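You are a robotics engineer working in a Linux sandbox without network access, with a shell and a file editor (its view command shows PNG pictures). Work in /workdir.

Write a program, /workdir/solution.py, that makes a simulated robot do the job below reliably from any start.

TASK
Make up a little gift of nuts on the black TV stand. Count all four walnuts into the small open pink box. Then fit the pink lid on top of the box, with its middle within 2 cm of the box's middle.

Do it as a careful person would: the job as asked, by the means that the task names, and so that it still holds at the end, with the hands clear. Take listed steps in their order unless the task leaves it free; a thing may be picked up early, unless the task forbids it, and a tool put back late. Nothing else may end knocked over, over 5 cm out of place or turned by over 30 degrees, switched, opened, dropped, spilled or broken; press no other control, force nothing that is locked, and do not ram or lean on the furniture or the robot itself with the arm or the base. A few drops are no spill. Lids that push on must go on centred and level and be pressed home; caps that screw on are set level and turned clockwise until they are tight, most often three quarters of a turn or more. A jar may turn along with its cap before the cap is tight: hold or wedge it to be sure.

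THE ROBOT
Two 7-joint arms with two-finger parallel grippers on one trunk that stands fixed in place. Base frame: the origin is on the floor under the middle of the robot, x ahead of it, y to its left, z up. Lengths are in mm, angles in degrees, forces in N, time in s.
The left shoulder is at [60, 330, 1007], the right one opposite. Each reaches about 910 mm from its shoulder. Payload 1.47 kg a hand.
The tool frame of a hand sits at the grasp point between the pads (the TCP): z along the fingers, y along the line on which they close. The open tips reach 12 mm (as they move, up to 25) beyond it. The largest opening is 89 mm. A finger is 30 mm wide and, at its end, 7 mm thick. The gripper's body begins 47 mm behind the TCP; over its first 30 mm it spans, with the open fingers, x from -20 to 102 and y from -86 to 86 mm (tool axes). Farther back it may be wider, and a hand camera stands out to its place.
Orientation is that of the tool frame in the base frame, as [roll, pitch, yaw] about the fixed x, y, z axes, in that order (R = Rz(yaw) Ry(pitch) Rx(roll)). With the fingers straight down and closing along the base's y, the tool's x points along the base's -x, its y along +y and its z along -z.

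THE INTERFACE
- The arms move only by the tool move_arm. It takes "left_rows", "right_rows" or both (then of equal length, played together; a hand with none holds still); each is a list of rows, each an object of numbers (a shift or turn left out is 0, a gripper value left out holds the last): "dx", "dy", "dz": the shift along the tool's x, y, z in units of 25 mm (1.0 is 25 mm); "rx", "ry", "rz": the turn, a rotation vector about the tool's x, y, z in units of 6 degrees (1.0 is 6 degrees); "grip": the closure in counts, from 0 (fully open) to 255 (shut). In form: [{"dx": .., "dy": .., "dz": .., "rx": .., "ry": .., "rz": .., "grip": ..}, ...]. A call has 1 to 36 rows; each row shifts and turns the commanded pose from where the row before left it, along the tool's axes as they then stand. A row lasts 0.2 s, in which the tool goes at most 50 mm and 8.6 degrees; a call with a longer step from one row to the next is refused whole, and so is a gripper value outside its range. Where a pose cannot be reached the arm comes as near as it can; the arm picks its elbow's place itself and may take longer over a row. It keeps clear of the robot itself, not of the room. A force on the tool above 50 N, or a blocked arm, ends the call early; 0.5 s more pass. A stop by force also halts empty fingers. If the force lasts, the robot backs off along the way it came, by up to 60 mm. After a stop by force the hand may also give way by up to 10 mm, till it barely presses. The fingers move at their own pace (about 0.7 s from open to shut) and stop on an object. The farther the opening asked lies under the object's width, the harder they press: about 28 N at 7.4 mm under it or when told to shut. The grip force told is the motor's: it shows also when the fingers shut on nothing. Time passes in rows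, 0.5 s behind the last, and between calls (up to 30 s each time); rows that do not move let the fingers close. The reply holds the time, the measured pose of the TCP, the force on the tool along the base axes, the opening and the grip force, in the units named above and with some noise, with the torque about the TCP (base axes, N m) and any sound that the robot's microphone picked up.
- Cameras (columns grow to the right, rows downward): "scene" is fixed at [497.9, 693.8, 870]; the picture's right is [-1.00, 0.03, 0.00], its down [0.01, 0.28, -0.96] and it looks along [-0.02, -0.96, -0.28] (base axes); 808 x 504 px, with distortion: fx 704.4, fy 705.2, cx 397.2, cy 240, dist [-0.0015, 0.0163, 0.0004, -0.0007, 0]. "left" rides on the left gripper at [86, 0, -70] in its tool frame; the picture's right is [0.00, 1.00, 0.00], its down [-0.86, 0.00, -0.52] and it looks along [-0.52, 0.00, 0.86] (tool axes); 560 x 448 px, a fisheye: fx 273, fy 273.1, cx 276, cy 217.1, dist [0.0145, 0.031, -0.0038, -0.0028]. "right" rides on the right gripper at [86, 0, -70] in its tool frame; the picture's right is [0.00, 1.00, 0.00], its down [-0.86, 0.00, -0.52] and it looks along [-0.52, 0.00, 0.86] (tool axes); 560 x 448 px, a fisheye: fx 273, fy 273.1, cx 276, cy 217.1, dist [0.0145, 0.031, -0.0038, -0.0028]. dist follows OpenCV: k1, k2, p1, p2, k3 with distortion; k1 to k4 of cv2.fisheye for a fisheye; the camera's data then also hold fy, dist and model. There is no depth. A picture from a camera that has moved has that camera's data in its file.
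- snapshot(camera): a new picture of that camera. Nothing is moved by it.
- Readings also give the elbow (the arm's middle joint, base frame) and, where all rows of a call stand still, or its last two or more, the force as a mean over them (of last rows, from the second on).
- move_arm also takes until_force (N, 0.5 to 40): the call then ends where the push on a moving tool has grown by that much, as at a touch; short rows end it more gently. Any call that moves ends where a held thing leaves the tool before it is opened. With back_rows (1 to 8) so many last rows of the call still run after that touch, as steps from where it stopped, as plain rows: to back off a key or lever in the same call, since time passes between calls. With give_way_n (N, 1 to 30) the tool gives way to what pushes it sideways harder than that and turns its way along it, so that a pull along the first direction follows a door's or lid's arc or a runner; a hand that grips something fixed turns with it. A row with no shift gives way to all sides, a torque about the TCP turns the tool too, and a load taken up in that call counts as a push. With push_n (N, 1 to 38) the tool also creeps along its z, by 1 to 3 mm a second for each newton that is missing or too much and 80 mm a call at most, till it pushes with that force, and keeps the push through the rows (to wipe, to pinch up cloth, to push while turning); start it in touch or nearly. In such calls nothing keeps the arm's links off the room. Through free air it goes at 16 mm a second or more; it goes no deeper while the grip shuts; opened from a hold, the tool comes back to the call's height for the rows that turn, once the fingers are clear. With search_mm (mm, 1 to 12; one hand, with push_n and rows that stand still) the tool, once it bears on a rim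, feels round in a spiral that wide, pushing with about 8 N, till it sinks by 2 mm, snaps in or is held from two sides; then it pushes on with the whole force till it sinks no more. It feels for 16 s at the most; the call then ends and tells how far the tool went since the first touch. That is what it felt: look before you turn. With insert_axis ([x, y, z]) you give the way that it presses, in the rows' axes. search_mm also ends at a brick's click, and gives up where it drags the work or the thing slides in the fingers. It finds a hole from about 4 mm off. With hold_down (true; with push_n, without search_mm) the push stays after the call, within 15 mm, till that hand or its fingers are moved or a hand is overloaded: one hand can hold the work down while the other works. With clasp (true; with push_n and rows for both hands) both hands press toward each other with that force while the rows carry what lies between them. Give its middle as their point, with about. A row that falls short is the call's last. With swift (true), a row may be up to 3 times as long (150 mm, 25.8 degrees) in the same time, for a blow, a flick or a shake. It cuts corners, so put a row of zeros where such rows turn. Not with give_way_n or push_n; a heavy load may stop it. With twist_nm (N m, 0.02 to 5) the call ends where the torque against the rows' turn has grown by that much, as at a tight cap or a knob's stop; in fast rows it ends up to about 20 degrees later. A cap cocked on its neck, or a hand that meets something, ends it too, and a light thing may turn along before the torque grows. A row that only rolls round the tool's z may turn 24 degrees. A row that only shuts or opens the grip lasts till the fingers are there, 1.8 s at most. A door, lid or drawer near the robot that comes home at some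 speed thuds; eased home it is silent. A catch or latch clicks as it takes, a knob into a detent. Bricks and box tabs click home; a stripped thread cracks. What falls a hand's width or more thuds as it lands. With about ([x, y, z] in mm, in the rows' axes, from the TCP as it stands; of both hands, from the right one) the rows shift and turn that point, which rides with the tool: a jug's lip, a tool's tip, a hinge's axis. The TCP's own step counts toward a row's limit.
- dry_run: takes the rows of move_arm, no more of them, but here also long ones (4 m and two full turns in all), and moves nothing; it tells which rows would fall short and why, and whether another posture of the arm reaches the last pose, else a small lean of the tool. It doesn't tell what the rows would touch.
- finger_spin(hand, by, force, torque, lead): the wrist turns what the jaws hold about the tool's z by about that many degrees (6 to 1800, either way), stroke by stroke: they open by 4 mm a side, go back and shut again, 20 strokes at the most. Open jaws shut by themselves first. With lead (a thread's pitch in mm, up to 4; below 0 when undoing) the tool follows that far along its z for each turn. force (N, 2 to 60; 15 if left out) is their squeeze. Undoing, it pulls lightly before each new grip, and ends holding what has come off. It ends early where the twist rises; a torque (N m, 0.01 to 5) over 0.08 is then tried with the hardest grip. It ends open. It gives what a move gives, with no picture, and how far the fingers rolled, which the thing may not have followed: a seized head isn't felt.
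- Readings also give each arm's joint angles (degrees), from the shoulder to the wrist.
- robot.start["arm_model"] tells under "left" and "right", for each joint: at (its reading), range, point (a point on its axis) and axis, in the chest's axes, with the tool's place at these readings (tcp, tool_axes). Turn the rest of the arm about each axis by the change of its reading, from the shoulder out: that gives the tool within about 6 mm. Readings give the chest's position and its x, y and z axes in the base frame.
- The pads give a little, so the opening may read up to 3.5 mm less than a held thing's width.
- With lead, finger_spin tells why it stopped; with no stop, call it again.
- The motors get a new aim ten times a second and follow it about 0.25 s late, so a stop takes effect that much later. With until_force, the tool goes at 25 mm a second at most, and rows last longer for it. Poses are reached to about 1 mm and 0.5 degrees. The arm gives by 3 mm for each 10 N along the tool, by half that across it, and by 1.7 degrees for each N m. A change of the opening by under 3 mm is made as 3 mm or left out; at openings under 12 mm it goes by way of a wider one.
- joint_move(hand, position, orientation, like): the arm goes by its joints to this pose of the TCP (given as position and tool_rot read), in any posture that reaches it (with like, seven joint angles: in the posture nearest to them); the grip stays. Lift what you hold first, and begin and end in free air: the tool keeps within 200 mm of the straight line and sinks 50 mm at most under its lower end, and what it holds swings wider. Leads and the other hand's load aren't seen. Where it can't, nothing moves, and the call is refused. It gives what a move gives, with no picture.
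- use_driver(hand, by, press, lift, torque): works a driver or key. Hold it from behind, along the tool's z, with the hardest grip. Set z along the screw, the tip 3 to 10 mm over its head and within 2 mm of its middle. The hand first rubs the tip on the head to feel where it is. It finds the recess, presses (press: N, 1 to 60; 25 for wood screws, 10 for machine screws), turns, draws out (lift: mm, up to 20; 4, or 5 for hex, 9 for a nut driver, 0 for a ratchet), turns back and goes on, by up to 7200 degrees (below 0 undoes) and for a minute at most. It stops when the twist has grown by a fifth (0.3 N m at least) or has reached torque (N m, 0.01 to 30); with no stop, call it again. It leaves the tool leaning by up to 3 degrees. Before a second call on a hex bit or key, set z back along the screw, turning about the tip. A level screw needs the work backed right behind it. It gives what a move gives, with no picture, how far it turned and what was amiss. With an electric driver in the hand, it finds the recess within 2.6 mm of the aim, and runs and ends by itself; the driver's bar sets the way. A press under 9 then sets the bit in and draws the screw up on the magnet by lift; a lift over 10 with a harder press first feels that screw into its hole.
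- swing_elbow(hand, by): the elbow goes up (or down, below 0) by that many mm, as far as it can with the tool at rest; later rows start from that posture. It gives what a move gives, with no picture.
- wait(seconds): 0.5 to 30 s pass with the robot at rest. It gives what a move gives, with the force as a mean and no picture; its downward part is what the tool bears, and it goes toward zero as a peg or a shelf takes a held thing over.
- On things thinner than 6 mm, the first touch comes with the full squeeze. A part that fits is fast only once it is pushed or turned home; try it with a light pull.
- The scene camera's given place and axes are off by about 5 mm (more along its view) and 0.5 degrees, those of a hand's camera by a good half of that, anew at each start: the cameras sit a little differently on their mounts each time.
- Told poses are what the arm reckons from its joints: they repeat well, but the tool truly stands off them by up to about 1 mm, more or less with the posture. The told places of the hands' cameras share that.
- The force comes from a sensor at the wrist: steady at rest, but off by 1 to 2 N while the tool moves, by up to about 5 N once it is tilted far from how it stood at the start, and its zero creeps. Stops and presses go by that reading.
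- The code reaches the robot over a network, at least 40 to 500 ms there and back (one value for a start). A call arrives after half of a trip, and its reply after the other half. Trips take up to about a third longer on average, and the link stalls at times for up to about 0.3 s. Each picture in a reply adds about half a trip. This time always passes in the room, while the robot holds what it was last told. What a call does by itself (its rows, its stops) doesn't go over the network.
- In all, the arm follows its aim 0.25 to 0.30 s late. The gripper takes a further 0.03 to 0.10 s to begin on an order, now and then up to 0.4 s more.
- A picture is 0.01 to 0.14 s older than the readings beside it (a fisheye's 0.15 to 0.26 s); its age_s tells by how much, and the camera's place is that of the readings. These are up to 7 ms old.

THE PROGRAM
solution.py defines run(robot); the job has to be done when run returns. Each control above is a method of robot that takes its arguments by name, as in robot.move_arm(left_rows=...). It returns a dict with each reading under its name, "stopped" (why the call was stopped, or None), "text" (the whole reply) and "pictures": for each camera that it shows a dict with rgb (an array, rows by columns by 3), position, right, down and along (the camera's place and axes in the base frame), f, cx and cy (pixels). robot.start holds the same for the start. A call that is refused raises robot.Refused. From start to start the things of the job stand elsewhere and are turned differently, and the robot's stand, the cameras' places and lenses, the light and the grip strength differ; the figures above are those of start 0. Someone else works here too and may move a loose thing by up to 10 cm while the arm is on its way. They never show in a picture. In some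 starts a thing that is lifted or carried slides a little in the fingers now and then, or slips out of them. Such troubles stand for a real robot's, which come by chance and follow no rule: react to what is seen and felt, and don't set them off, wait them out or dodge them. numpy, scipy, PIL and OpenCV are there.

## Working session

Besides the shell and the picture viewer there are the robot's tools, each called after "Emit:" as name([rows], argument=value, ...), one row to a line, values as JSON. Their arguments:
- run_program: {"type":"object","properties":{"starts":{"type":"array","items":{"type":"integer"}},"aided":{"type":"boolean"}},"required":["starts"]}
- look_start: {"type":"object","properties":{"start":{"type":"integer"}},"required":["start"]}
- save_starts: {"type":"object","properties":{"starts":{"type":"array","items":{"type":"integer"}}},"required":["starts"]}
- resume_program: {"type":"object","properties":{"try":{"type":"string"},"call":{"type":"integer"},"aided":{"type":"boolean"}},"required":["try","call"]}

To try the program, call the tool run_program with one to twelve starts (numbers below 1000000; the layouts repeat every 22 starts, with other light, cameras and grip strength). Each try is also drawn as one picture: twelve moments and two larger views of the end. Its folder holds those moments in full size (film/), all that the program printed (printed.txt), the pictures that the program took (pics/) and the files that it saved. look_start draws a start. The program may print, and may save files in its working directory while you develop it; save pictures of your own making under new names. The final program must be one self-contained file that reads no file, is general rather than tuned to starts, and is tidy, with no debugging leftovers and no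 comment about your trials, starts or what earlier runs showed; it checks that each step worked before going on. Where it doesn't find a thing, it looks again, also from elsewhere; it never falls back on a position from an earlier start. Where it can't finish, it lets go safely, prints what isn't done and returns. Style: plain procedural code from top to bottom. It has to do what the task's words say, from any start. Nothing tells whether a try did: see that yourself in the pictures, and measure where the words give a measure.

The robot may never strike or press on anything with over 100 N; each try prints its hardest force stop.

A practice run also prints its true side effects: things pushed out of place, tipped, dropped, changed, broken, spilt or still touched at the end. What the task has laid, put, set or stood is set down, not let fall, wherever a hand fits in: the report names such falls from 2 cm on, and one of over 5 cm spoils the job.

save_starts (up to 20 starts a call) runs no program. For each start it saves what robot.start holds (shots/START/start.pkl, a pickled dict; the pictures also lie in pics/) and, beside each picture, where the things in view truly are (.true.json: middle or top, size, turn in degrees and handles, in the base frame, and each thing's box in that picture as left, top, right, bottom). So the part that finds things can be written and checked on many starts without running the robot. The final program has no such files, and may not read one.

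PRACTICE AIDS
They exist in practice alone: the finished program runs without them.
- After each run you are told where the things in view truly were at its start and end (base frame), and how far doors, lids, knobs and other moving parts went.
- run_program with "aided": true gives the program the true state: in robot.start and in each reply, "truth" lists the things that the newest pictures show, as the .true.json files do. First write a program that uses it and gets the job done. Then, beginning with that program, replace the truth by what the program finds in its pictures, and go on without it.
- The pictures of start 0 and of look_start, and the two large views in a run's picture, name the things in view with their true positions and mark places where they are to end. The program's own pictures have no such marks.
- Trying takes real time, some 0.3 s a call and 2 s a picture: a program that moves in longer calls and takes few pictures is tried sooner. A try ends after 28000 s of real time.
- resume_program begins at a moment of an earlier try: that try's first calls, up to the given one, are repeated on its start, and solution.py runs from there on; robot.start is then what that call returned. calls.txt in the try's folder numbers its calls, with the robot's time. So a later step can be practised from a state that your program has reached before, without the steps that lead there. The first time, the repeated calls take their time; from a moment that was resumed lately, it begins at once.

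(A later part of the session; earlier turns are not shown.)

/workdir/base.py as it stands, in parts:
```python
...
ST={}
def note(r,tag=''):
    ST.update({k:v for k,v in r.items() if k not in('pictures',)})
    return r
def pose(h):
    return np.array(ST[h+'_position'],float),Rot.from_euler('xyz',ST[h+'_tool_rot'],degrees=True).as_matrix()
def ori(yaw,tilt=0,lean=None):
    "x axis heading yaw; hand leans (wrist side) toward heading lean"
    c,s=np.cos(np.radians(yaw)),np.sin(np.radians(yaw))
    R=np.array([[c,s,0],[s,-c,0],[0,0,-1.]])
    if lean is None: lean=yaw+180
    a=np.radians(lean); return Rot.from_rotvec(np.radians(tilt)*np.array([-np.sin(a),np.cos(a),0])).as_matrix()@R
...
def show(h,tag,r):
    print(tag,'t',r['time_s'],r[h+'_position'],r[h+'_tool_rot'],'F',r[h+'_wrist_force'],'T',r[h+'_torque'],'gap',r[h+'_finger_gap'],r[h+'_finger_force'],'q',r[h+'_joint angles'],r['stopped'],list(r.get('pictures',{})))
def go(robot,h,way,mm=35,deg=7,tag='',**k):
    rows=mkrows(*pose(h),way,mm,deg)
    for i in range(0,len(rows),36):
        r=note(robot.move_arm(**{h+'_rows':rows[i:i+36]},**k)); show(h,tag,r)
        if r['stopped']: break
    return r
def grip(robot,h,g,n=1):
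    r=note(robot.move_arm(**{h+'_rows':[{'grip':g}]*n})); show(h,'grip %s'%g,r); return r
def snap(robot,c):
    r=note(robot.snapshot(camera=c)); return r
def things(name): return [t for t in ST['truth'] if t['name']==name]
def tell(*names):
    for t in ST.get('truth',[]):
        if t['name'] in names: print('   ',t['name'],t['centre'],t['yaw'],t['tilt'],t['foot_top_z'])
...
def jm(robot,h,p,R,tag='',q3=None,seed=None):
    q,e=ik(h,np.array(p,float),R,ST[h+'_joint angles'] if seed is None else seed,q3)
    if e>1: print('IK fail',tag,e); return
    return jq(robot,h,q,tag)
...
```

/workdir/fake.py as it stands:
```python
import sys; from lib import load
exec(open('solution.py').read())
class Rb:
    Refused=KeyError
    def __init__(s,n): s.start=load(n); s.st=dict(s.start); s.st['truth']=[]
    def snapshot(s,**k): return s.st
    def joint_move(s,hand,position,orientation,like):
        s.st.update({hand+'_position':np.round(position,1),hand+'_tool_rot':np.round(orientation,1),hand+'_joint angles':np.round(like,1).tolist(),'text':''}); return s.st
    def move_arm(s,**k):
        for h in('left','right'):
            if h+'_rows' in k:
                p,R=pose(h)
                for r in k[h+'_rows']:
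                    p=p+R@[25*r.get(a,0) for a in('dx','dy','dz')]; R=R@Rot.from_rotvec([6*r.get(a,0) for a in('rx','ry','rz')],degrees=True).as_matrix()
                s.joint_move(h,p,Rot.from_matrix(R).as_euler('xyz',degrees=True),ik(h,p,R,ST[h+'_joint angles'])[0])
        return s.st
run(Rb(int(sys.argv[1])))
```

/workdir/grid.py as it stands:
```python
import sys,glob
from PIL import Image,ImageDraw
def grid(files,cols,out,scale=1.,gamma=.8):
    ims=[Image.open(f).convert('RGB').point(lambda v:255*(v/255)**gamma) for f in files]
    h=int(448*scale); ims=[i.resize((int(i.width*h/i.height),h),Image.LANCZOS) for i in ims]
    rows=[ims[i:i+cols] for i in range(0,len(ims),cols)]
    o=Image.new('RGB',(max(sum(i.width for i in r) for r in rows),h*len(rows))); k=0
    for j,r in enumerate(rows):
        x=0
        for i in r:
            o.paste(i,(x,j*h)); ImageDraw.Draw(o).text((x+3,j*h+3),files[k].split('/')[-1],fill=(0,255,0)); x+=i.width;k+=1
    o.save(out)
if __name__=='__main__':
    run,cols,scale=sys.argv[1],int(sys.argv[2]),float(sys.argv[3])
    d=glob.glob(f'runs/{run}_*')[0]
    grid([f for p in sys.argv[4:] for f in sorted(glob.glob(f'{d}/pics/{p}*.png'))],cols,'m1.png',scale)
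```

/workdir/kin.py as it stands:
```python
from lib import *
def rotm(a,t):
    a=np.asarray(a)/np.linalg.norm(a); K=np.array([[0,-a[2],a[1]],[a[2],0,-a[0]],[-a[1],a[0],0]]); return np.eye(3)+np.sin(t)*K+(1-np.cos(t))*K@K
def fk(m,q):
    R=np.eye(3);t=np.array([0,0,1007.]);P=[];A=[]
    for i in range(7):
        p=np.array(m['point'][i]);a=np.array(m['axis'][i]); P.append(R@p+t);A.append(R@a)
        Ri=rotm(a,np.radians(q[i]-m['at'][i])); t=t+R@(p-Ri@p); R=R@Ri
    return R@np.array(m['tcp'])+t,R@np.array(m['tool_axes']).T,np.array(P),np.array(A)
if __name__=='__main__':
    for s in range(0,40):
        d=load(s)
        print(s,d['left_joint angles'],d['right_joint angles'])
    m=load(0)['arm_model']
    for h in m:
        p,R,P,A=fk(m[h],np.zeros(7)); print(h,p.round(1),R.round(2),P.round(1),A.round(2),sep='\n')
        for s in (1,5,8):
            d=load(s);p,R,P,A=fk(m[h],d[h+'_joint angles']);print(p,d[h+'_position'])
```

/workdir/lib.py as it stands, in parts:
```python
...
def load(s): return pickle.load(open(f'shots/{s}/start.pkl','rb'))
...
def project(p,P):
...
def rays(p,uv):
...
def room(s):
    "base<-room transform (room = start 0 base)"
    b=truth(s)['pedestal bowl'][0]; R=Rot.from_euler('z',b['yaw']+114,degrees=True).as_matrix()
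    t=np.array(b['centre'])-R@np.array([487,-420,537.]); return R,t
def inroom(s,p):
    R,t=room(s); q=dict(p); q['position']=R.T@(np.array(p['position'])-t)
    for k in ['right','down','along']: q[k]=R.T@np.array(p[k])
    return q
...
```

View /workdir/m1.png

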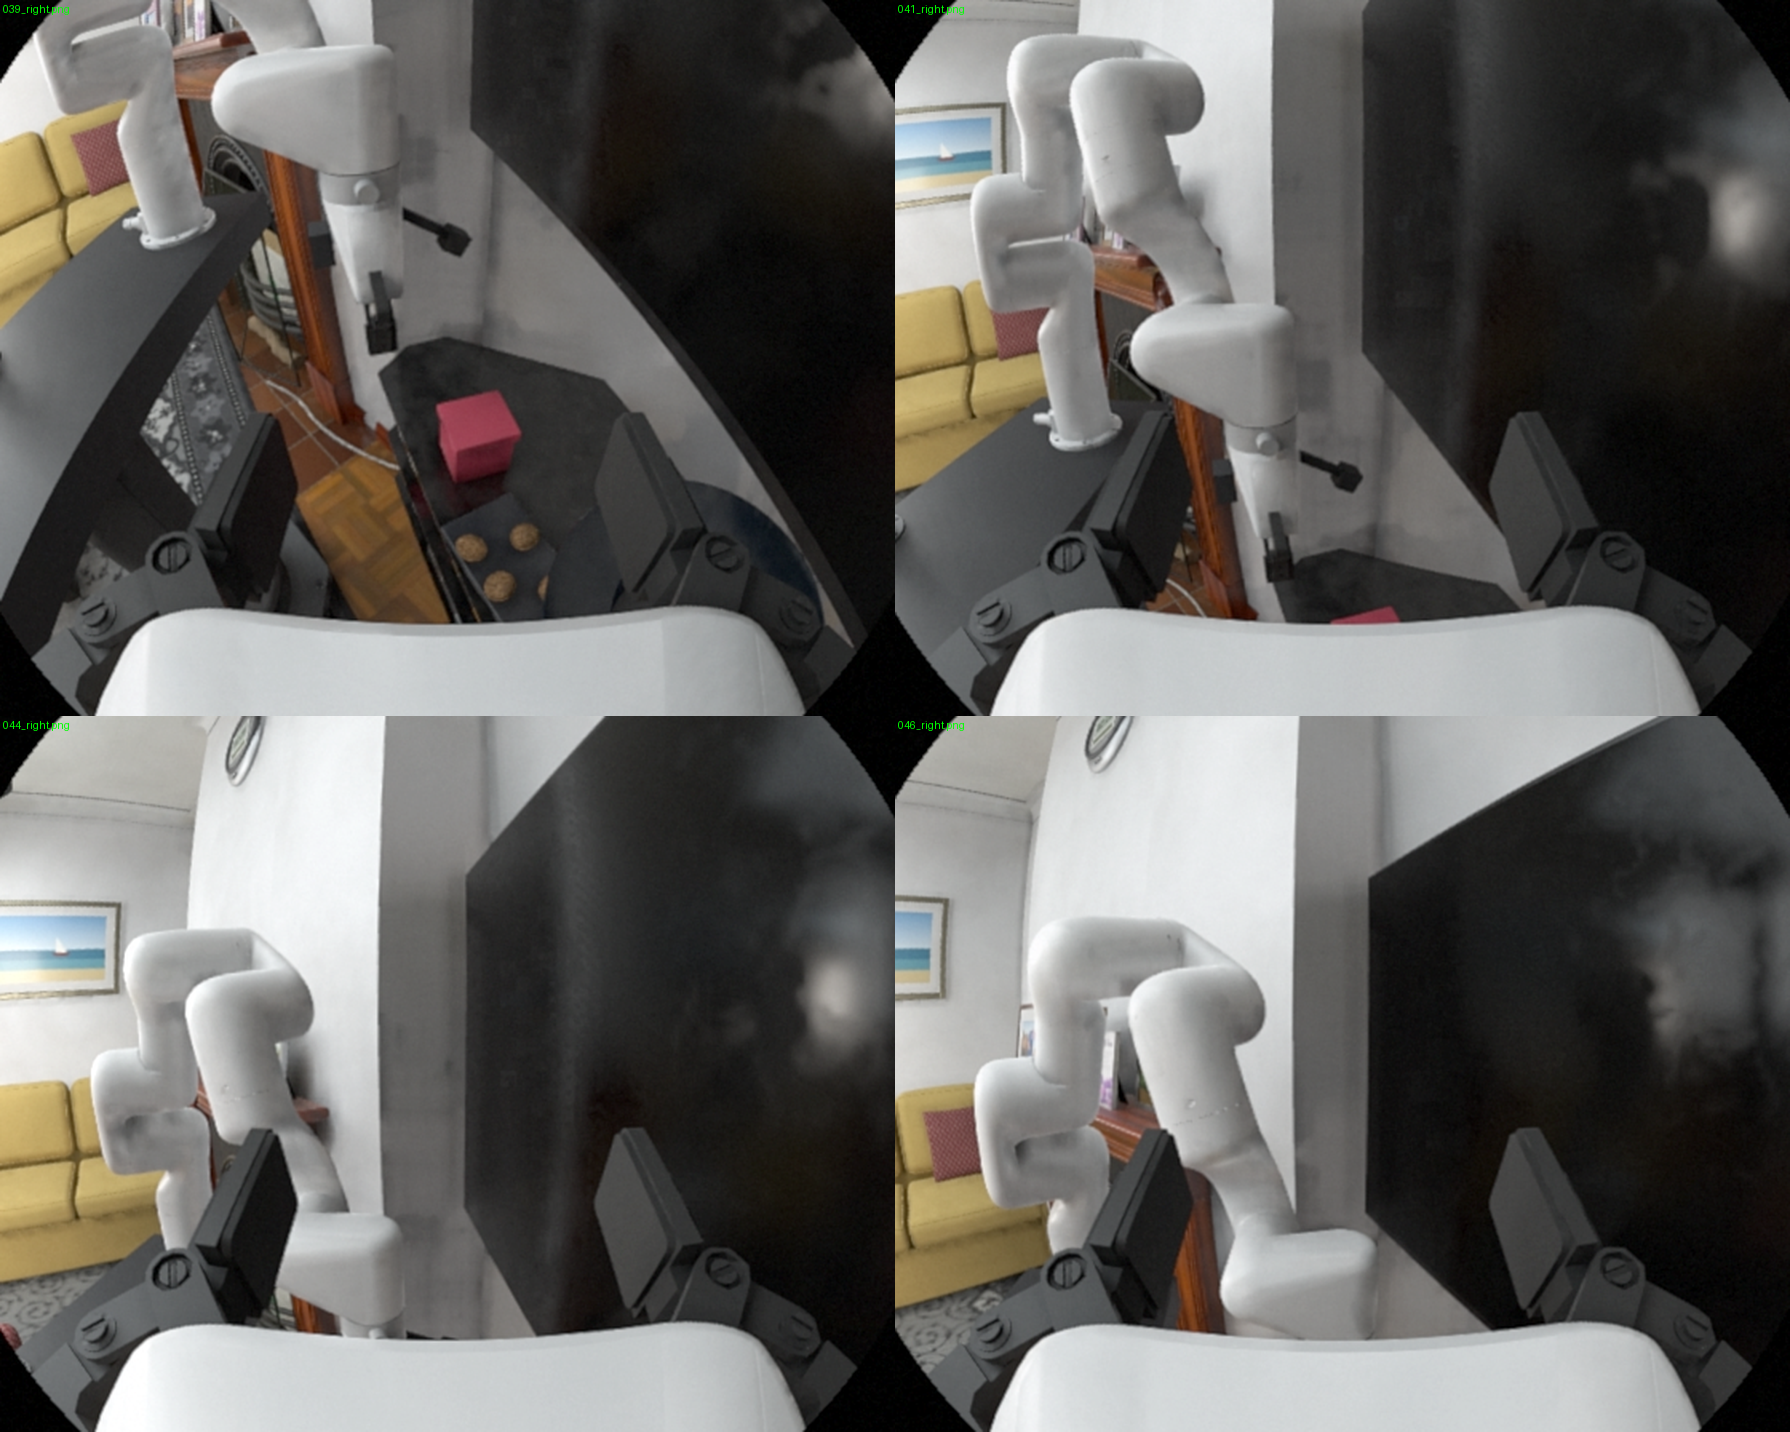

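```bash
cd /workdir; cat >> lib.py <<'E'
import glob as _g
from PIL import Image
def pic(run,name):
    f=_g.glob(f'runs/{run}_*/pics/{name}*.png')[0] if '/' not in name else name
    p=json.load(open(f[:-4]+'.json')); p['rgb']=np.array(Image.open(f).convert('RGB'))
    for k in('position','right','down','along','dist'): p[k]=np.array(p[k],float)
    return p
E
cat > t6.py <<'E'
from kin import *
P={n:inroom(11,pic('004',n)) for n in('039','041','044','046')}
def S(s): return inroom(s,load(s)['pictures']['scene'])
def tri(obs,dim=3):
    A=np.zeros((dim,dim));b=np.zeros(dim);L=[]
    for p,uv in obs:
        if isinstance(p,str): uv=(np.array(uv)+.5)/1.6-.5; p=P[p]
        else: p=S(p)
        d=rays(p,np.array(uv))[:dim]; d/=np.linalg.norm(d); M=np.eye(dim)-np.outer(d,d); A+=M;b+=M@p['position'][:dim];L.append((M,p['position'][:dim]))
    x=np.linalg.solve(A,b); return x.round(),[round(float(np.linalg.norm(M@(x-o)))) for M,o in L]
print('TV bl',tri([('039',(471,128)),('041',(468,351)),('044',(465,491)),('046',(472,494)),(25,(366,131)),(20,(368,122)),(1,(284,63)),(4,(231,102))]))
print('TV tl',tri([('044',(467,161)),('046',(474,163))]))
print('TV br',tri([(5,(775,197)),(25,(627,177)),(8,(675,79)),(21,(574,138))]))
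print('TV br back',tri([(5,(790,194)),(25,(639,174))]))
print('chim',tri([('041',(378,200)),('044',(379,234)),('046',(400,234)),(5,(315,230)),(25,(307,200)),(20,(317,200)),(9,(126,225)),(21,(206,230))],2))
print('mantel',tri([('044',(328,394)),('039',(251,40)),(5,(232,28)),(25,(254,46)),(20,(237,30))]))
print('block bottom front',tri([(5,(207,109)),(25,(216,111)),(20,(195,109)),(14,(228,180)),(21,(137,130))]))
E
python3 t6.py
cat > t7.py <<'E'
from kin import *
import sys
def frames(m,q):
    R=np.eye(3);t=np.array([0,0,1007.]);F=[]
    for i in range(7):
        p=np.array(m['point'][i]);a=np.array(m['axis'][i])
        Ri=rotm(a,np.radians(q[i]-m['at'][i])); t=t+R@(p-Ri@p); R=R@Ri; F.append((R,t))
    return F
exec(open('spheres.py').read())
def draw(p,m,q,k=2):
    im=cv2.resize(p['rgb'],None,fx=k,fy=k,interpolation=cv2.INTER_CUBIC)
    F=frames(m,q);F0=frames(m,np.zeros(7)); S=np.array(m['point'][0])+[0,0,1007]
    pts=[]
    for l,x,y,z,r in ARM:
        R0,t0=F0[l];R,t=F[l]; pts.append((R@R0.T@(S+[x,y,z]-t0)+t,r,l))
    tp,tR,_,_=fk(m,q)
    for x,y,z,r in HAND: pts.append((tp+tR@[x,y,z],r,6))
    for c,r,l in pts:
        v=c-p['position']; D=np.linalg.norm(v); v/=D; a=np.cross(v,[0,0,1]);a/=np.linalg.norm(a);b=np.cross(v,a);th=np.linspace(0,6.283,40)[:,None]
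        u=project(p,c+r/np.sqrt(1-(r/D)**2)*(a*np.cos(th)+b*np.sin(th)))
        cv2.polylines(im,[((u+.5)*k).astype(np.int32)],True,[(255,0,0),(0,160,0),(0,0,255),(255,0,255),(200,120,0),(0,160,160),(255,0,0)][l],1)
    return im
if __name__=='__main__':
    m=load(11)['arm_model']['left'];q=[51.8, 22.7, -19.0, 144.4, 28.3, 15.7, 23.7]
    ims=[draw(pic('004',n),m,q,2.5)[y:y+800,x:x+760] for n,x,y in(('039',0,0),('041',50,20),('046',50,260))]
    Image.fromarray(np.hstack(ims)).resize((1900,667)).save('m1.png')
E
cat > spheres.py <<'E'
ARM=[(0,0,0,0,55),(0,0,60,0,50),(1,0,-60,0,50),(1,0,0,120,50),(1,0,0,190,48),
(2,0,0,250,48),(2,0,0,293,48),(2,0,60,293,48),(2,52,60,293,48),
(3,52,0,293,48),(3,-25,0,360,45),(3,-25,0,420,45),(3,-25,0,480,45),
(4,-25,0,520,42),(4,-25,40,580,35),(4,-25,50,635,40),
(5,-25,-10,635,42),(5,-101,0,635,45),(5,-101,0,690,42)]
HAND=[(0,0,-140,45),(0,0,-100,45),(86,0,-70,20)]
E
python3 t7.py
```

```text
Traceback (most recent call last):
  File "/workdir/t6.py", line 11, in <module>
    print('TV bl',tri([('039',(471,128)),('041',(468,351)),('044',(465,491)),('046',(472,494)),(25,(366,131)),(20,(368,122)),(1,(284,63)),(4,(231,102))]))
                  ~~~^^^^^^^^^^^^^^^^^^^^^^^^^^^^^^^^^^^^^^^^^^^^^^^^^^^^^^^^^^^^^^^^^^^^^^^^^^^^^^^^^^^^^^^^^^^^^^^^^^^^^^^^^^^^^^^^^^^^^^^^^^^^^^^^^^^^
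  File "/workdir/t6.py", line 8, in tri
    else: p=S(p)
            ~^^^
  File "/workdir/t6.py", line 3, in S
    def S(s): return inroom(s,load(s)['pictures']['scene'])
                     ~~~~~~^^^^^^^^^^^^^^^^^^^^^^^^^^^^^^^^
  File "/workdir/lib.py", line 48, in inroom
    R,t=room(s); q=dict(p); q['position']=R.T@(np.array(p['position'])-t)
        ~~~~^^^
  File "/workdir/lib.py", line 45, in room
    b=truth(s)['pedestal bowl'][0]; R=Rot.from_euler('z',b['yaw']+114,degrees=True).as_matrix()
      ~~~~~~~~^^^^^^^^^^^^^^^^^
KeyError: 'pedestal bowl'
```

View /workdir/m1.png

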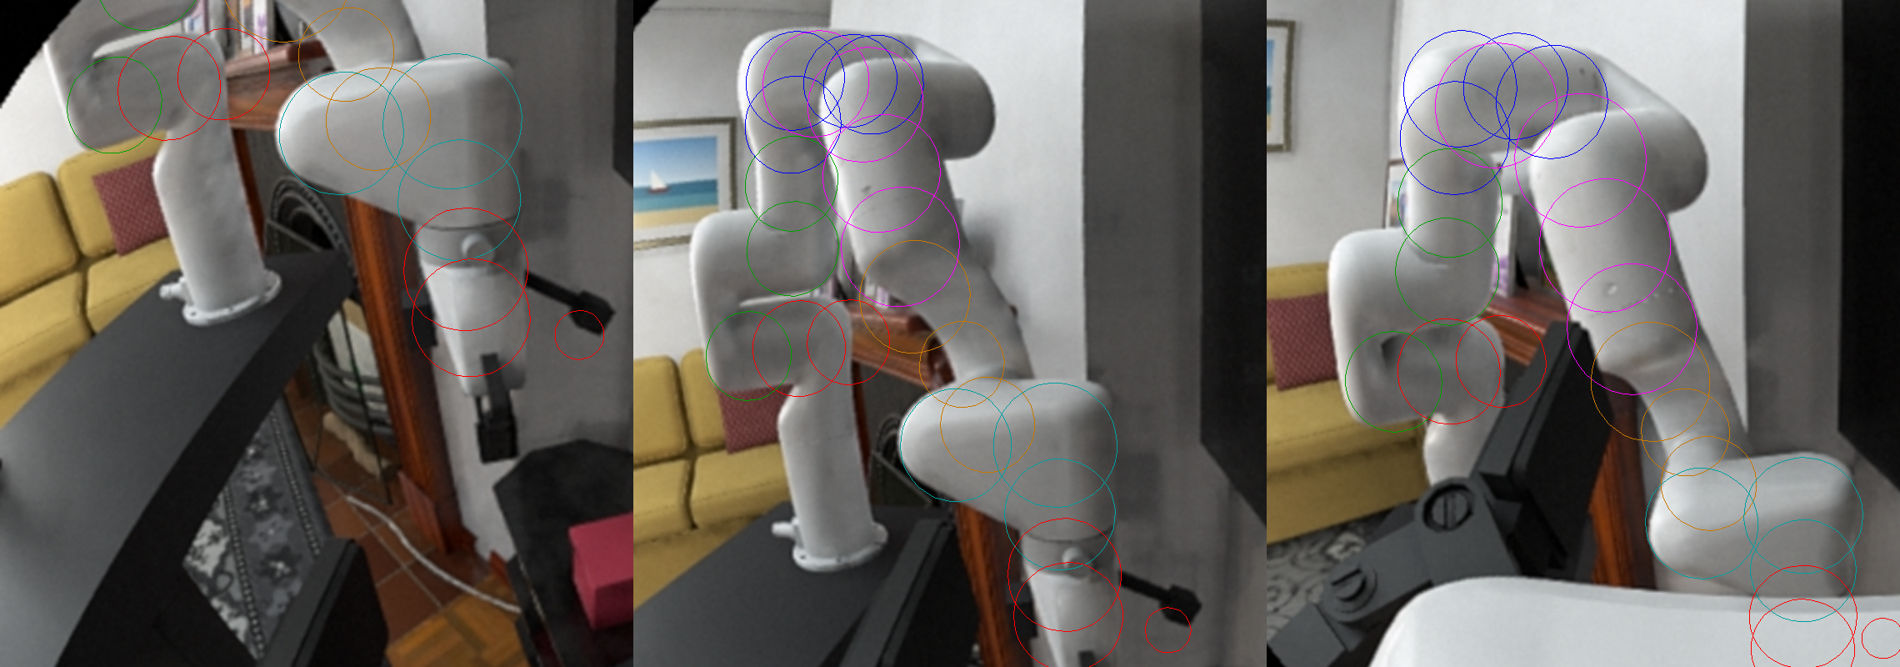

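```bash
cd /workdir; sed -i "s/b=truth(s)\['pedestal bowl'\]\[0\]/b=truth(s%22)['pedestal bowl'][0]/" lib.py; python3 t6.py
cat > spheres.py <<'E'
ARM=[(1,0,-85,0,48),(1,0,-85,120,48),(1,0,0,120,50),(1,0,0,190,48),
(2,0,0,293,52),(2,0,50,293,50),(2,0,100,293,48),(2,52,100,293,48),
(3,52,50,293,46),(3,15,100,325,48),(3,-25,100,365,48),(3,-25,50,365,48),(3,-25,0,365,48),(3,-25,0,425,45),(3,-25,0,485,46),
(4,-25,30,535,42),(4,-25,60,585,36),(4,-25,62,635,40),
(5,-25,0,635,42),(5,-101,0,635,47),(5,-101,0,690,42)]
HAND=[(0,0,-140,42),(0,0,-100,42),(96,0,-80,22),(-45,0,-110,22)]
E
python3 t7.py
python3 - <<'E'
from t7 import *
m=load(11)['arm_model']['left'];Rr,tr=room(11)
for q in ([-25.1, 22.5, 31.7, 149.0, -47.0, 16.4, -174.6],[-31.5, 24.2, 37.2, 148.8, -52.2, 18.1, -175.6],[-32.0, 23.8, 40.0, 149.7, -54.2, 18.9, -173.5],[-35.4, 25.1, 43.3, 149.6, -57.2, 20.4, -175.3],[-32.3, 25.7, 42.9, 150.1, -66.2, 20.7, -171.6],[-35.2, 28.2, 50.6, 150.2, -72.7, 25.2, -171.7],[-27.9, 28.1, 45.5, 149.1, -74.7, 24.1, -174.3]):
    F=frames(m,q);F0=frames(m,np.zeros(7)); S=np.array(m['point'][0])+[0,0,1007];o=[]
    for l,x,y,z,r in ARM:
        R0,t0=F0[l];R,t=F[l]; c=Rr.T@(R@R0.T@(S+[x,y,z]-t0)+t-tr); o.append((round(c[0]+r),c.round().tolist(),l))
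    print(sorted(o)[-2:])
E
```

```text
TV bl (array([874., 222., 820.]), [3, 7, 4, 2, 11, 6, 13, 10])
TV tl (array([ 866.,  215., 1463.]), [3, 3])
TV br (array([ 260., -635.,  815.]), [1, 10, 13, 14])
TV br back (array([ 261., -647.,  823.]), [6, 6])
chim (array([665., 225.]), [6, 4, 2, 10, 2, 1, 1, 1])
mantel (array([ 598.,  349., 1013.]), [51, 50, 24, 27, 17])
block bottom front (array([594., 453., 856.]), [14, 22, 6, 2, 3])
[(657, [617.0, 155.0, 948.0], 4), (683, [635.0, 300.0, 1187.0], 3)]
[(666, [618.0, 351.0, 1209.0], 3), (692, [644.0, 311.0, 1179.0], 3)]
[(664, [616.0, 347.0, 1210.0], 3), (688, [640.0, 305.0, 1180.0], 3)]
[(670, [622.0, 352.0, 1204.0], 3), (693, [645.0, 310.0, 1174.0], 3)]
[(669, [621.0, 340.0, 1201.0], 3), (690, [642.0, 297.0, 1171.0], 3)]
[(676, [628.0, 332.0, 1190.0], 3), (692, [644.0, 286.0, 1161.0], 3)]
[(671, [623.0, 312.0, 1191.0], 3), (686, [638.0, 267.0, 1161.0], 3)]
```

View /workdir/m1.png

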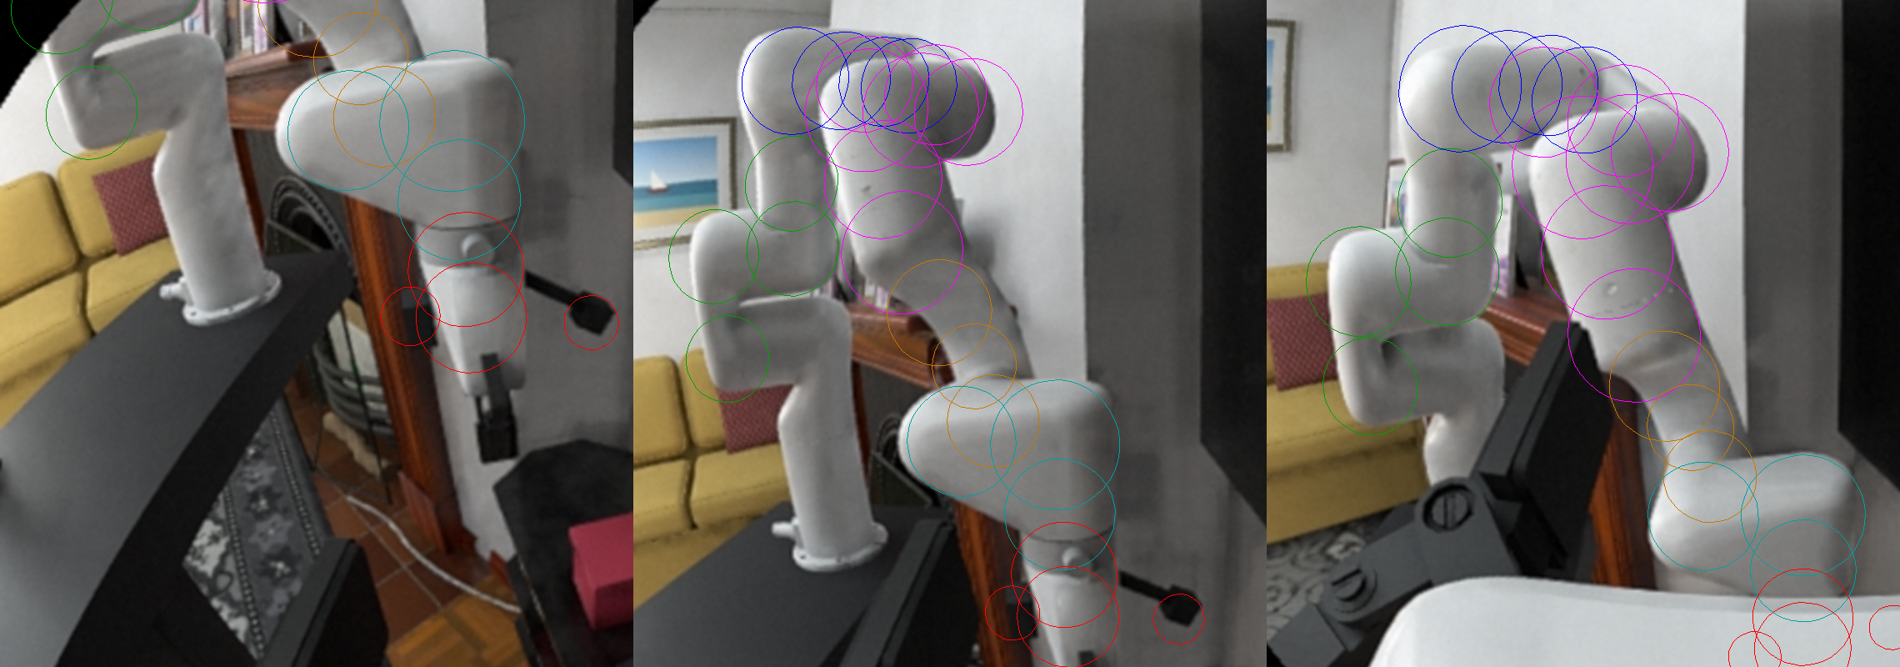

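```bash
cd /workdir; cat > e3.py <<'E'
def run(robot):
    note(robot.start)
    h='left'
    jm(robot,h,(400,200,720),ori(180),'a',q3=-20)
    for y in (270,374):
        jm(robot,h,(400,200,720),ori(y),'turn',q3=-20)
    jm(robot,h,(460,237,540),ori(14),'above',q3=-20)
    go(robot,h,[((460,237,480),ori(14))],mm=15,tag='down',until_force=6)
    grip(robot,h,255)
    go(robot,h,[((460,237,600),ori(14))],mm=20,tag='up')
    jm(robot,h,(420,130,750),ori(14),'up2',q3=-20)
    jm(robot,h,(420,80,800),ori(14,45,104),'up3',q3=-30)
    jm(robot,h,(420,30,850),ori(14,85,104),'up3',q3=-40); snap(robot,'scene')
    H='right'
    jm(robot,H,(480,-250,830),ori(180),'r0',q3=40)
    jm(robot,H,(480,-250,830),ori(90),'r2',q3=40)
    jm(robot,H,(450,-200,830),ori(90,60),'r3',q3=40)
    jm(robot,H,(430,-70,800),ori(90,100),'r4',q3=50);snap(robot,'right')
    jm(robot,H,(450,-200,830),ori(90,60),'r3',q3=40)
    jm(robot,H,(400,-350,830),ori(90),'r2',q3=40)
    jm(robot,h,(420,80,800),ori(14,45,104),'up3',q3=-30)
    jm(robot,h,(420,130,750),ori(14),'up2',q3=-20)
    jm(robot,h,(523,127,590),ori(17),'over',q3=-28)
    for dx,dy,dw in [(0,0,0),(0,2,0),(0,4,0),(3,0,0),(0,0,3),(0,0,0)]:
        snap(robot,'left'); b=things('bead box')[0]; l=things('bead box lid')[0];p,R=pose(h)
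        w=b['yaw']+180; Rb=ori(w)
        c=p+np.array(b['centre'])-l['centre']+Rb@[dx,-dy,0]
        print('OFFSET',dx,dy,dw);tell('bead box lid','bead box')
        go(robot,h,[((c[0],c[1],560),ori(w+dw))],tag='near')
        for f in (5,10,10):
            r=go(robot,h,[((c[0],c[1],535),ori(w+dw))],mm=1.5,tag='seat',until_force=f)
            if r['left_wrist_force'][2]>22: break
        snap(robot,'left');tell('bead box lid','bead box')
        go(robot,h,[((c[0],c[1],575),ori(w+dw))],mm=5,tag='lift')
    snap(robot,'left');tell('bead box lid','bead box')
E
cat base.py e3.py > solution.py; python3 fake.py 11 2>&1| grep -v want | cut -c1-180 | head -22 | awk '{print $1,$(NF-10),$(NF-9),$(NF-8),$(NF-7),$(NF-6),$(NF-5),$(NF-4),$(NF-3),$(NF-2)}'
```

```text
a [44.7, 15.8, -20.0, 149.8, 19.6, 16.1, -173.5] None ['scene',
turn [44.7, 15.8, -20.0, 149.8, 19.6, 16.1, -83.5] None ['scene',
turn [44.7, 15.8, -20.0, 149.8, 19.6, 16.1, 20.5] None ['scene',
above [43.8, 60.2, -20.0, 118.5, 80.8, 17.5, -32.9] None ['scene',
down [40.1, 70.7, -16.0, 109.0, 86.3, 15.1, -37.5] None ['scene',
grip [40.1, 70.7, -16.0, 109.0, 86.3, 15.1, -37.5] None ['scene',
up [48.6, 49.9, -25.8, 126.6, 72.3, 20.4, -25.9] None ['scene',
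up2 [50.6, 15.7, -20.0, 140.9, 12.7, 24.8, 33.8] None ['scene',
up3 [54.8, 8.9, -30.0, 146.2, 100.4, 37.7, -51.1] None ['scene',
up3 [55.4, 25.6, -40.0, 149.4, 123.4, 92.9, -72.5] None ['scene',
r0 [-29.3, 6.1, 40.0, 136.4, -6.2, 39.1, -164.6] None ['scene',
r2 [-29.3, 6.1, 40.0, 136.4, -6.2, 39.1, -74.6] None ['scene',
r3 [-47.0, 19.0, 40.0, 138.0, 60.2, 57.6, -145.4] None ['scene',
r4 [-52.9, 70.8, 50.0, 129.0, 59.4, 55.0, -164.7] None ['scene',
r3 [-47.0, 19.0, 40.0, 138.0, 60.2, 57.6, -145.4] None ['scene',
r2 [-41.8, -13.6, 40.0, 153.5, 14.3, 37.9, -104.0] None ['scene',
up3 [54.8, 8.9, -30.0, 146.2, 100.4, 37.7, -51.1] None ['scene',
up2 [50.6, 15.7, -20.0, 140.9, 12.7, 24.8, 33.8] None ['scene',
over [54.6, 59.1, -28.0, 107.9, 57.5, 28.5, 2.3] None ['scene',awk: cmd. line:1: (FILENAME=- FNR=20) fatal: attempt to access field -5
```

Emit:
run_program(starts=[11], aided=true)

```text
start 11: the program ran to its end; ended at 91 s after 64 calls; force stops 0; side effects: bead box was pushed out of place; bead box lid is still touched; picture: runs/005_start11/film.png
truly, at the start (base frame, mm): walnut middle [608.0, -85.0, 487.0], turned -135.0 degrees; bead box middle [523.0, 127.0, 498.0], turned -163.0 degrees; walnut middle [544.0, -78.0, 487.0], turned -135.0 degrees; walnut middle [580.0, -14.0, 487.0], turned -135.0 degrees; walnut middle [513.0, -27.0, 487.0], turned -37.0 degrees; bead box lid middle [460.0, 237.0, 468.0], turned -166.0 degrees; pedestal bowl middle [712.0, -164.0, 537.0], turned -69.0 degrees; glass paperweight middle [604.0, -222.0, 491.0], turned -69.0 degrees; old telephone handset middle [693.0, -310.0, 504.0], turned -57.0 degrees; tablet case middle [562.0, -39.0, 466.0], turned -61.0 degrees; slim telephone middle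 [693.0, -310.0, 475.0], turned -57.0 degrees
truly, at the end (base frame, mm): walnut middle [608.0, -85.0, 487.0], turned -135.0 degrees; bead box middle [513.0, 136.0, 523.0], turned -160.0 degrees; walnut middle [544.0, -78.0, 487.0], turned -135.0 degrees; walnut middle [580.0, -14.0, 487.0], turned -135.0 degrees; walnut middle [513.0, -27.0, 487.0], turned -37.0 degrees; bead box lid middle [515.0, 136.0, 562.0], turned -160.0 degrees; tablet case middle [562.0, -39.0, 466.0], turned -61.0 degrees; book middle [620.0, -92.0, 335.0], turned 23.0 degrees; book middle [620.0, -92.0, 317.0], turned 18.0 degrees; pedestal bowl middle [712.0, -164.0, 537.0], turned -69.0 degrees; book middle [620.0, -92.0, 297.0], turned 13.0 degrees; glass paperweight middle [604.0, -222.0, 491.0], turned -69.0 degrees; old telephone handset middle [693.0, -310.0, 504.0], turned -57.0 degrees
truly, parts that move: disc tray slides from 0 (shut) to 135 (open) mm: 0 at the start, 0 to 0 on the way, 0 at the end
 -0.01] gap 79.9 27.5 q [47.3, 62.5, -19.8, 105.9, 54.7, 21.6, 5.3] stopped in row 5 (left hand): the force on the tool changed by as much as was asked; the commanded pose now lies on the row's line, as far along as the tool got []
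seat t 80.8 [518.0, 135.4, 550.0] [179.9, -0.1, 20.1] F [-0.3, 0.1, 0.3] T [-0.01, -0.06, 0.01] gap 79.9 27.8 q [47.2, 62.5, -19.8, 105.9, 54.5, 21.5, 5.3] stopped in row 5 (left hand): the force on the tool changed by as much as was asked; the commanded pose now lies on the row's line, as far along as the tool got []
    bead box [517.0, 136.0, 498.0] -160.0 0 [460.0, 536.0]
    bead box lid [518.0, 136.0, 537.0] -160.0 0 [529.0, 545.0]
lift t 82.7 [516.5, 136.2, 574.9] [-179.8, 0.2, 20.0] F [-0.1, 0.0, -0.6] T [-0.01, -0.01, 0.0] gap 79.9 28.1 q [48.8, 58.6, -21.8, 108.9, 52.7, 23.6, 6.6] None []
OFFSET 0 0 0
    bead box [515.0, 137.0, 523.0] -160.0 1 [484.0, 561.0]
    bead box lid [516.0, 137.0, 562.0] -160.0 1 [553.0, 571.0]
near t 83.6 [516.6, 135.7, 560.1] [-179.9, 0.1, 20.1] F [0.2, -0.3, -0.8] T [0.03, 0.02, 0.0] gap 79.9 28.1 q [47.7, 60.8, -20.3, 107.3, 53.6, 22.1, 6.1] None []
seat t 86.1 [516.7, 136.6, 549.9] [-179.9, -0.1, 19.6] F [-0.2, 0.3, 0.8] T [-0.01, -0.04, 0.02] gap 79.9 27.5 q [46.8, 62.3, -19.3, 106.3, 53.8, 21.1, 5.2] stopped in row 10 (left hand): the force on the tool changed by as much as was asked; the commanded pose now lies on the row's line, as far along as the tool got []
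seat t 87.7 [517.1, 136.4, 549.7] [180.0, -0.2, 19.7] F [0.2, -0.2, 0.1] T [-0.01, -0.05, -0.01] gap 79.9 28.0 q [46.6, 62.2, -19.1, 106.3, 53.8, 20.9, 5.2] stopped in row 5 (left hand): the force on the tool changed by as much as was asked; the commanded pose now lies on the row's line, as far along as the tool got []
seat t 89.3 [516.8, 136.4, 549.7] [179.9, -0.2, 20.2] F [-0.4, 0.0, 0.9] T [0.0, -0.02, 0.0] gap 79.9 27.9 q [46.6, 62.2, -19.0, 106.4, 53.9, 20.8, 5.6] stopped in row 5 (left hand): the force on the tool changed by as much as was asked; the commanded pose now lies on the row's line, as far along as the tool got []
    bead box [516.0, 137.0, 498.0] -160.0 0 [460.0, 536.0]
    bead box lid [517.0, 137.0, 537.0] -160.0 0 [529.0, 545.0]
lift t 91.2 [514.9, 135.5, 575.1] [-179.8, 0.2, 20.1] F [0.1, -0.1, -0.6] T [0.0, 0.01, 0.0] gap 79.9 27.6 q [48.4, 58.2, -21.2, 109.3, 52.0, 22.9, 7.2] None []
    bead box [513.0, 136.0, 523.0] -160.0 1 [485.0, 562.0]
    bead box lid [515.0, 136.0, 562.0] -160.0 1 [554.0, 571.0]
```

```bash
cd /workdir; sed -n '/^over/,$p' runs/005_start11/printed.txt | sed 's/ gap .*\] / /' | cut -c1-130 | head -56; ls runs/005_start11/pics/*.png | xargs -n1 basename | head -8| tr '\n' ' '; python3 grid.py 005 2 1.5 '0[0-2][1-9]_right' '0[0-1][1-9]_scene' '010_scene' '020_right'
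```

```text
over t 40.5 [523.0, 127.2, 589.4] [-179.9, 0.3, 17.1] F [0.2, -0.3, -0.1] T [0.05, 0.02, 0.0] None []
OFFSET 0 0 0
    bead box [523.0, 127.0, 498.0] -163.0 0 [460.0, 536.0]
    bead box lid [523.0, 127.0, 577.0] -163.0 0 [568.0, 585.0]
near t 41.5 [523.7, 125.9, 560.6] [179.8, -0.1, 17.1] F [0.2, -0.3, 0.1] T [0.03, 0.02, 0.0] None []
seat t 43.9 [523.8, 127.4, 553.2] [179.7, -0.2, 17.1] F [0.0, -0.3, 0.2] T [0.03, -0.02, 0.0] stopped in row 9 (left hand): the fo
seat t 45.9 [523.2, 127.3, 551.0] [-180.0, -0.1, 17.0] F [-0.3, 0.0, 1.1] T [0.09, 0.0, 0.0] stopped in row 7 (left hand): the for
seat t 47.5 [523.5, 127.2, 550.7] [179.9, -0.1, 17.0] F [0.1, 0.2, 1.0] T [0.03, 0.09, -0.02] stopped in row 5 (left hand): the fo
    bead box [522.0, 128.0, 498.0] -163.0 0 [460.0, 536.0]
    bead box lid [523.0, 127.0, 538.0] -163.0 0 [530.0, 546.0]
lift t 49.2 [522.5, 127.2, 575.4] [-179.8, 0.3, 16.9] F [0.1, 0.0, -0.9] T [0.0, 0.02, 0.0] None []
OFFSET 0 2 0
    bead box [521.0, 128.0, 523.0] -163.0 0 [484.0, 561.0]
    bead box lid [522.0, 127.0, 563.0] -163.0 1 [554.0, 571.0]
near t 50.1 [520.8, 129.6, 559.8] [179.8, -0.2, 17.0] F [0.1, 0.0, -0.8] T [0.0, 0.02, 0.0] None []
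seat t 52.5 [520.9, 130.4, 550.5] [179.9, -0.2, 17.0] F [-0.2, 0.0, 0.2] T [0.03, -0.01, 0.01] stopped in row 9 (left hand): the f
seat t 54.2 [521.7, 129.7, 550.7] [179.8, -0.2, 17.0] F [-0.5, 0.2, 1.9] T [-0.03, 0.15, -0.05] stopped in row 5 (left hand): the 
seat t 55.8 [521.4, 130.0, 550.6] [179.8, -0.2, 16.9] F [0.2, -0.4, 0.5] T [0.1, 0.0, -0.03] stopped in row 5 (left hand): the for
    bead box [520.0, 131.0, 498.0] -163.0 0 [460.0, 536.0]
    bead box lid [521.0, 131.0, 538.0] -163.0 0 [530.0, 546.0]
lift t 57.5 [520.9, 129.9, 574.9] [-179.9, 0.2, 16.9] F [-0.1, -0.2, -0.9] T [0.03, -0.02, 0.0] None []
OFFSET 0 4 0
    bead box [520.0, 131.0, 522.0] -163.0 0 [484.0, 561.0]
    bead box lid [521.0, 130.0, 562.0] -163.0 0 [554.0, 571.0]
near t 58.4 [518.3, 134.3, 560.2] [-179.9, 0.2, 17.0] F [-0.2, 0.1, -1.0] T [-0.01, -0.03, 0.0] None []
seat t 60.8 [519.0, 135.1, 550.7] [-179.9, 0.1, 16.9] F [-0.4, -0.1, 0.7] T [0.0, -0.05, 0.0] stopped in row 9 (left hand): the fo
seat t 62.4 [518.8, 134.8, 550.2] [-180.0, -0.1, 17.0] F [0.3, -0.3, 1.6] T [0.1, -0.17, -0.03] stopped in row 5 (left hand): the 
seat t 63.9 [519.0, 134.9, 550.2] [179.9, -0.1, 17.0] F [-0.1, 0.0, 0.1] T [0.0, -0.03, 0.01] stopped in row 5 (left hand): the fo
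    bead box [518.0, 135.0, 498.0] -163.0 0 [460.0, 536.0]
    bead box lid [519.0, 135.0, 538.0] -163.0 0 [530.0, 546.0]
lift t 65.9 [517.6, 134.8, 575.1] [-180.0, -0.1, 17.0] F [0.0, -0.1, -0.8] T [0.01, 0.0, 0.0] None []
OFFSET 3 0 0
    bead box [516.0, 135.0, 523.0] -163.0 0 [485.0, 561.0]
    bead box lid [517.0, 135.0, 563.0] -163.0 0 [554.0, 571.0]
near t 66.8 [520.0, 135.5, 560.1] [-179.8, 0.3, 17.0] F [0.0, -0.2, -0.6] T [0.01, 0.01, 0.01] None []
seat t 69.0 [519.7, 135.5, 550.5] [-179.9, 0.2, 16.9] F [0.0, -0.1, 0.0] T [-0.06, -0.05, 0.0] stopped in row 8 (left hand): the f
seat t 70.7 [520.1, 135.4, 550.1] [-180.0, 0.1, 17.0] F [0.0, -0.1, 0.2] T [0.03, 0.02, 0.02] stopped in row 5 (left hand): the fo
seat t 72.2 [520.5, 135.4, 549.9] [-180.0, 0.0, 17.0] F [0.2, 0.2, 0.6] T [-0.05, 0.05, 0.01] stopped in row 5 (left hand): the fo
    bead box [519.0, 136.0, 498.0] -163.0 0 [460.0, 536.0]
    bead box lid [521.0, 136.0, 537.0] -163.0 0 [529.0, 546.0]
lift t 74.2 [518.6, 135.7, 574.6] [-180.0, 0.0, 17.0] F [0.0, 0.0, -0.8] T [0.0, 0.0, 0.0] None []
OFFSET 0 0 3
    bead box [518.0, 136.0, 522.0] -163.0 0 [484.0, 560.0]
    bead box lid [519.0, 136.0, 562.0] -163.0 0 [554.0, 570.0]
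near t 75.0 [518.1, 135.7, 560.6] [-180.0, -0.1, 20.1] F [0.1, 0.2, -0.7] T [-0.03, 0.01, 0.0] None []
seat t 77.5 [517.6, 135.4, 550.0] [-180.0, -0.1, 20.1] F [0.2, 0.2, 0.1] T [-0.04, 0.02, 0.0] stopped in row 10 (left hand): the f
seat t 79.2 [517.7, 135.4, 550.0] [179.9, -0.1, 20.1] F [-0.4, 0.3, 0.4] T [-0.04, -0.03, -0.01] stopped in row 5 (left hand): the
seat t 80.8 [518.0, 135.4, 550.0] [179.9, -0.1, 20.1] F [-0.3, 0.1, 0.3] T [-0.01, -0.06, 0.01] stopped in row 5 (left hand): the 
    bead box [517.0, 136.0, 498.0] -160.0 0 [460.0, 536.0]
    bead box lid [518.0, 136.0, 537.0] -160.0 0 [529.0, 545.0]
lift t 82.7 [516.5, 136.2, 574.9] [-179.8, 0.2, 20.0] F [-0.1, 0.0, -0.6] T [-0.01, -0.01, 0.0] None []
OFFSET 0 0 0
    bead box [515.0, 137.0, 523.0] -160.0 1 [484.0, 561.0]
    bead box lid [516.0, 137.0, 562.0] -160.0 1 [553.0, 571.0]
near t 83.6 [516.6, 135.7, 560.1] [-179.9, 0.1, 20.1] F [0.2, -0.3, -0.8] T [0.03, 0.02, 0.0] None []
seat t 86.1 [516.7, 136.6, 549.9] [-179.9, -0.1, 19.6] F [-0.2, 0.3, 0.8] T [-0.01, -0.04, 0.02] stopped in row 10 (left hand): th
000_left.png 000_right.png 000_scene.png 014_scene.png 020_right.png 028_left.png 034_left.png 036_left.png xargs: basename: terminated by signal 13
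```

View /workdir/m1.png

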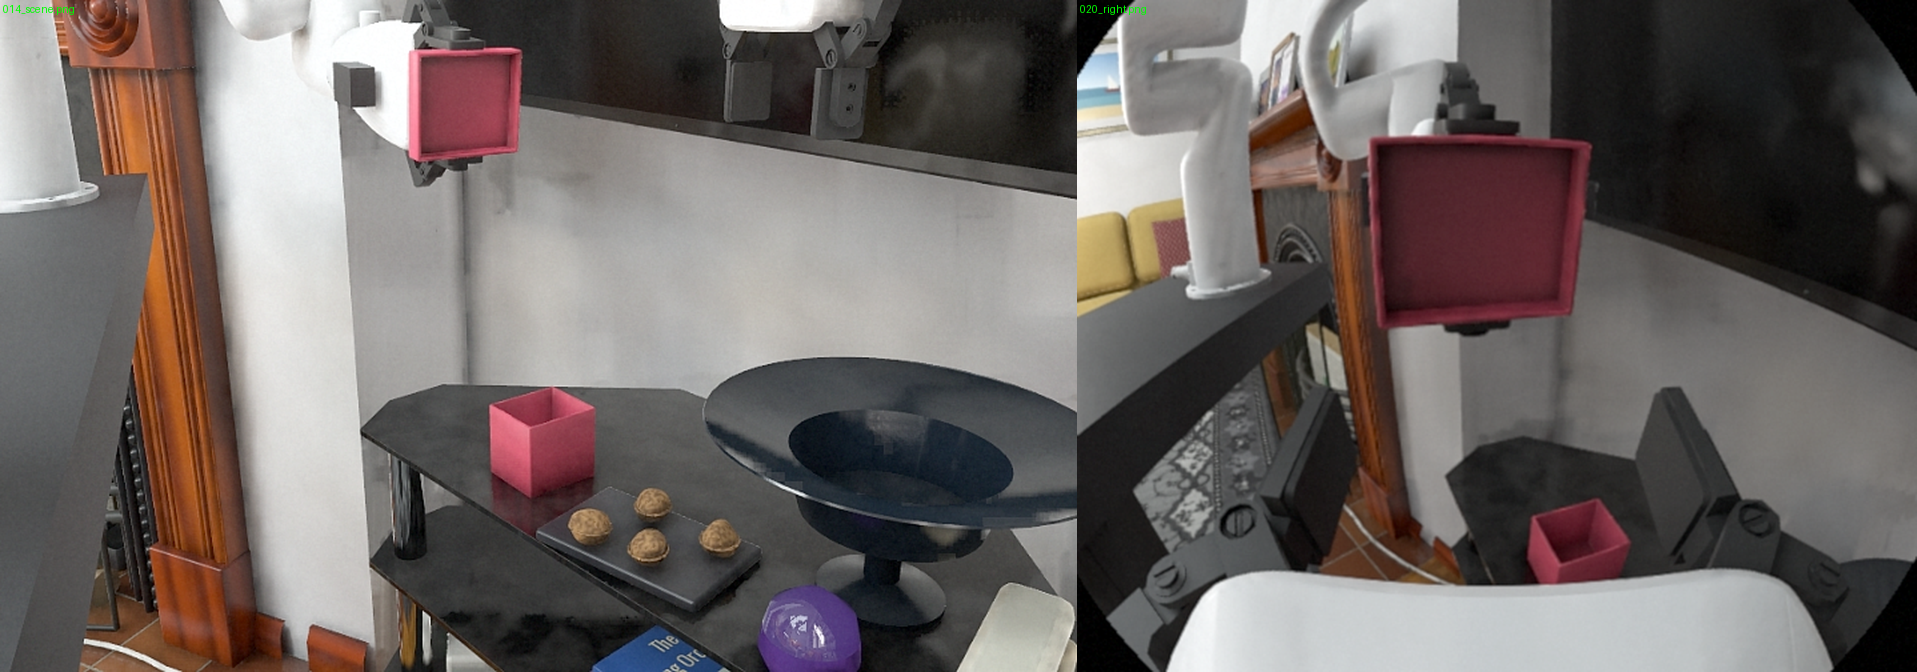

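```bash
cd /workdir; cat > e4.py <<'E'
def run(robot):
    note(robot.start)
    rng=np.random.default_rng(int(ST['left_position'][2]*10))
    h='left'
    jm(robot,h,(400,200,720),ori(180),'a',q3=-20)
    jm(robot,h,(400,200,720),ori(277),'a',q3=-20)
    jm(robot,h,(460,237,560),ori(14),'above',q3=-20)
    go(robot,h,[((460,237,480),ori(14))],mm=15,tag='down',until_force=6)
    grip(robot,h,255)
    go(robot,h,[((460,237,600),ori(14))],mm=20,tag='up')
    jm(robot,h,(523,127,575),ori(17),'over',q3=-28)
    a=rng.uniform(0,6.28);m=rng.uniform(1,6);dw=rng.uniform(-3,3)
    snap(robot,'left'); b=things('bead box')[0]; l=things('bead box lid')[0];p,R=pose(h)
    w=b['yaw']+180; Rb=ori(w); d=np.array([m*np.cos(a),m*np.sin(a),0])
    c=p+np.array(b['centre'])-l['centre']+Rb@d
    print('OFFSET',d.round(1),round(dw,1));tell('bead box lid','bead box')
    go(robot,h,[((c[0],c[1],561),ori(w+dw))],tag='near');snap(robot,'left');tell('bead box lid','bead box')
    for f in (4,10,20,30):
        r=note(robot.move_arm(left_rows=[{}]*12,push_n=f)); show(h,'push%d'%f,r)
        snap(robot,'left');tell('bead box lid','bead box')
    print(r['text'][-400:])
    grip(robot,h,0)
    go(robot,h,[((c[0],c[1],600),ori(w+dw))],mm=15,tag='lift')
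    snap(robot,'left');snap(robot,'scene');tell('bead box lid','bead box')
E
cat base.py e4.py > solution.py
```

```text
(no output)
```

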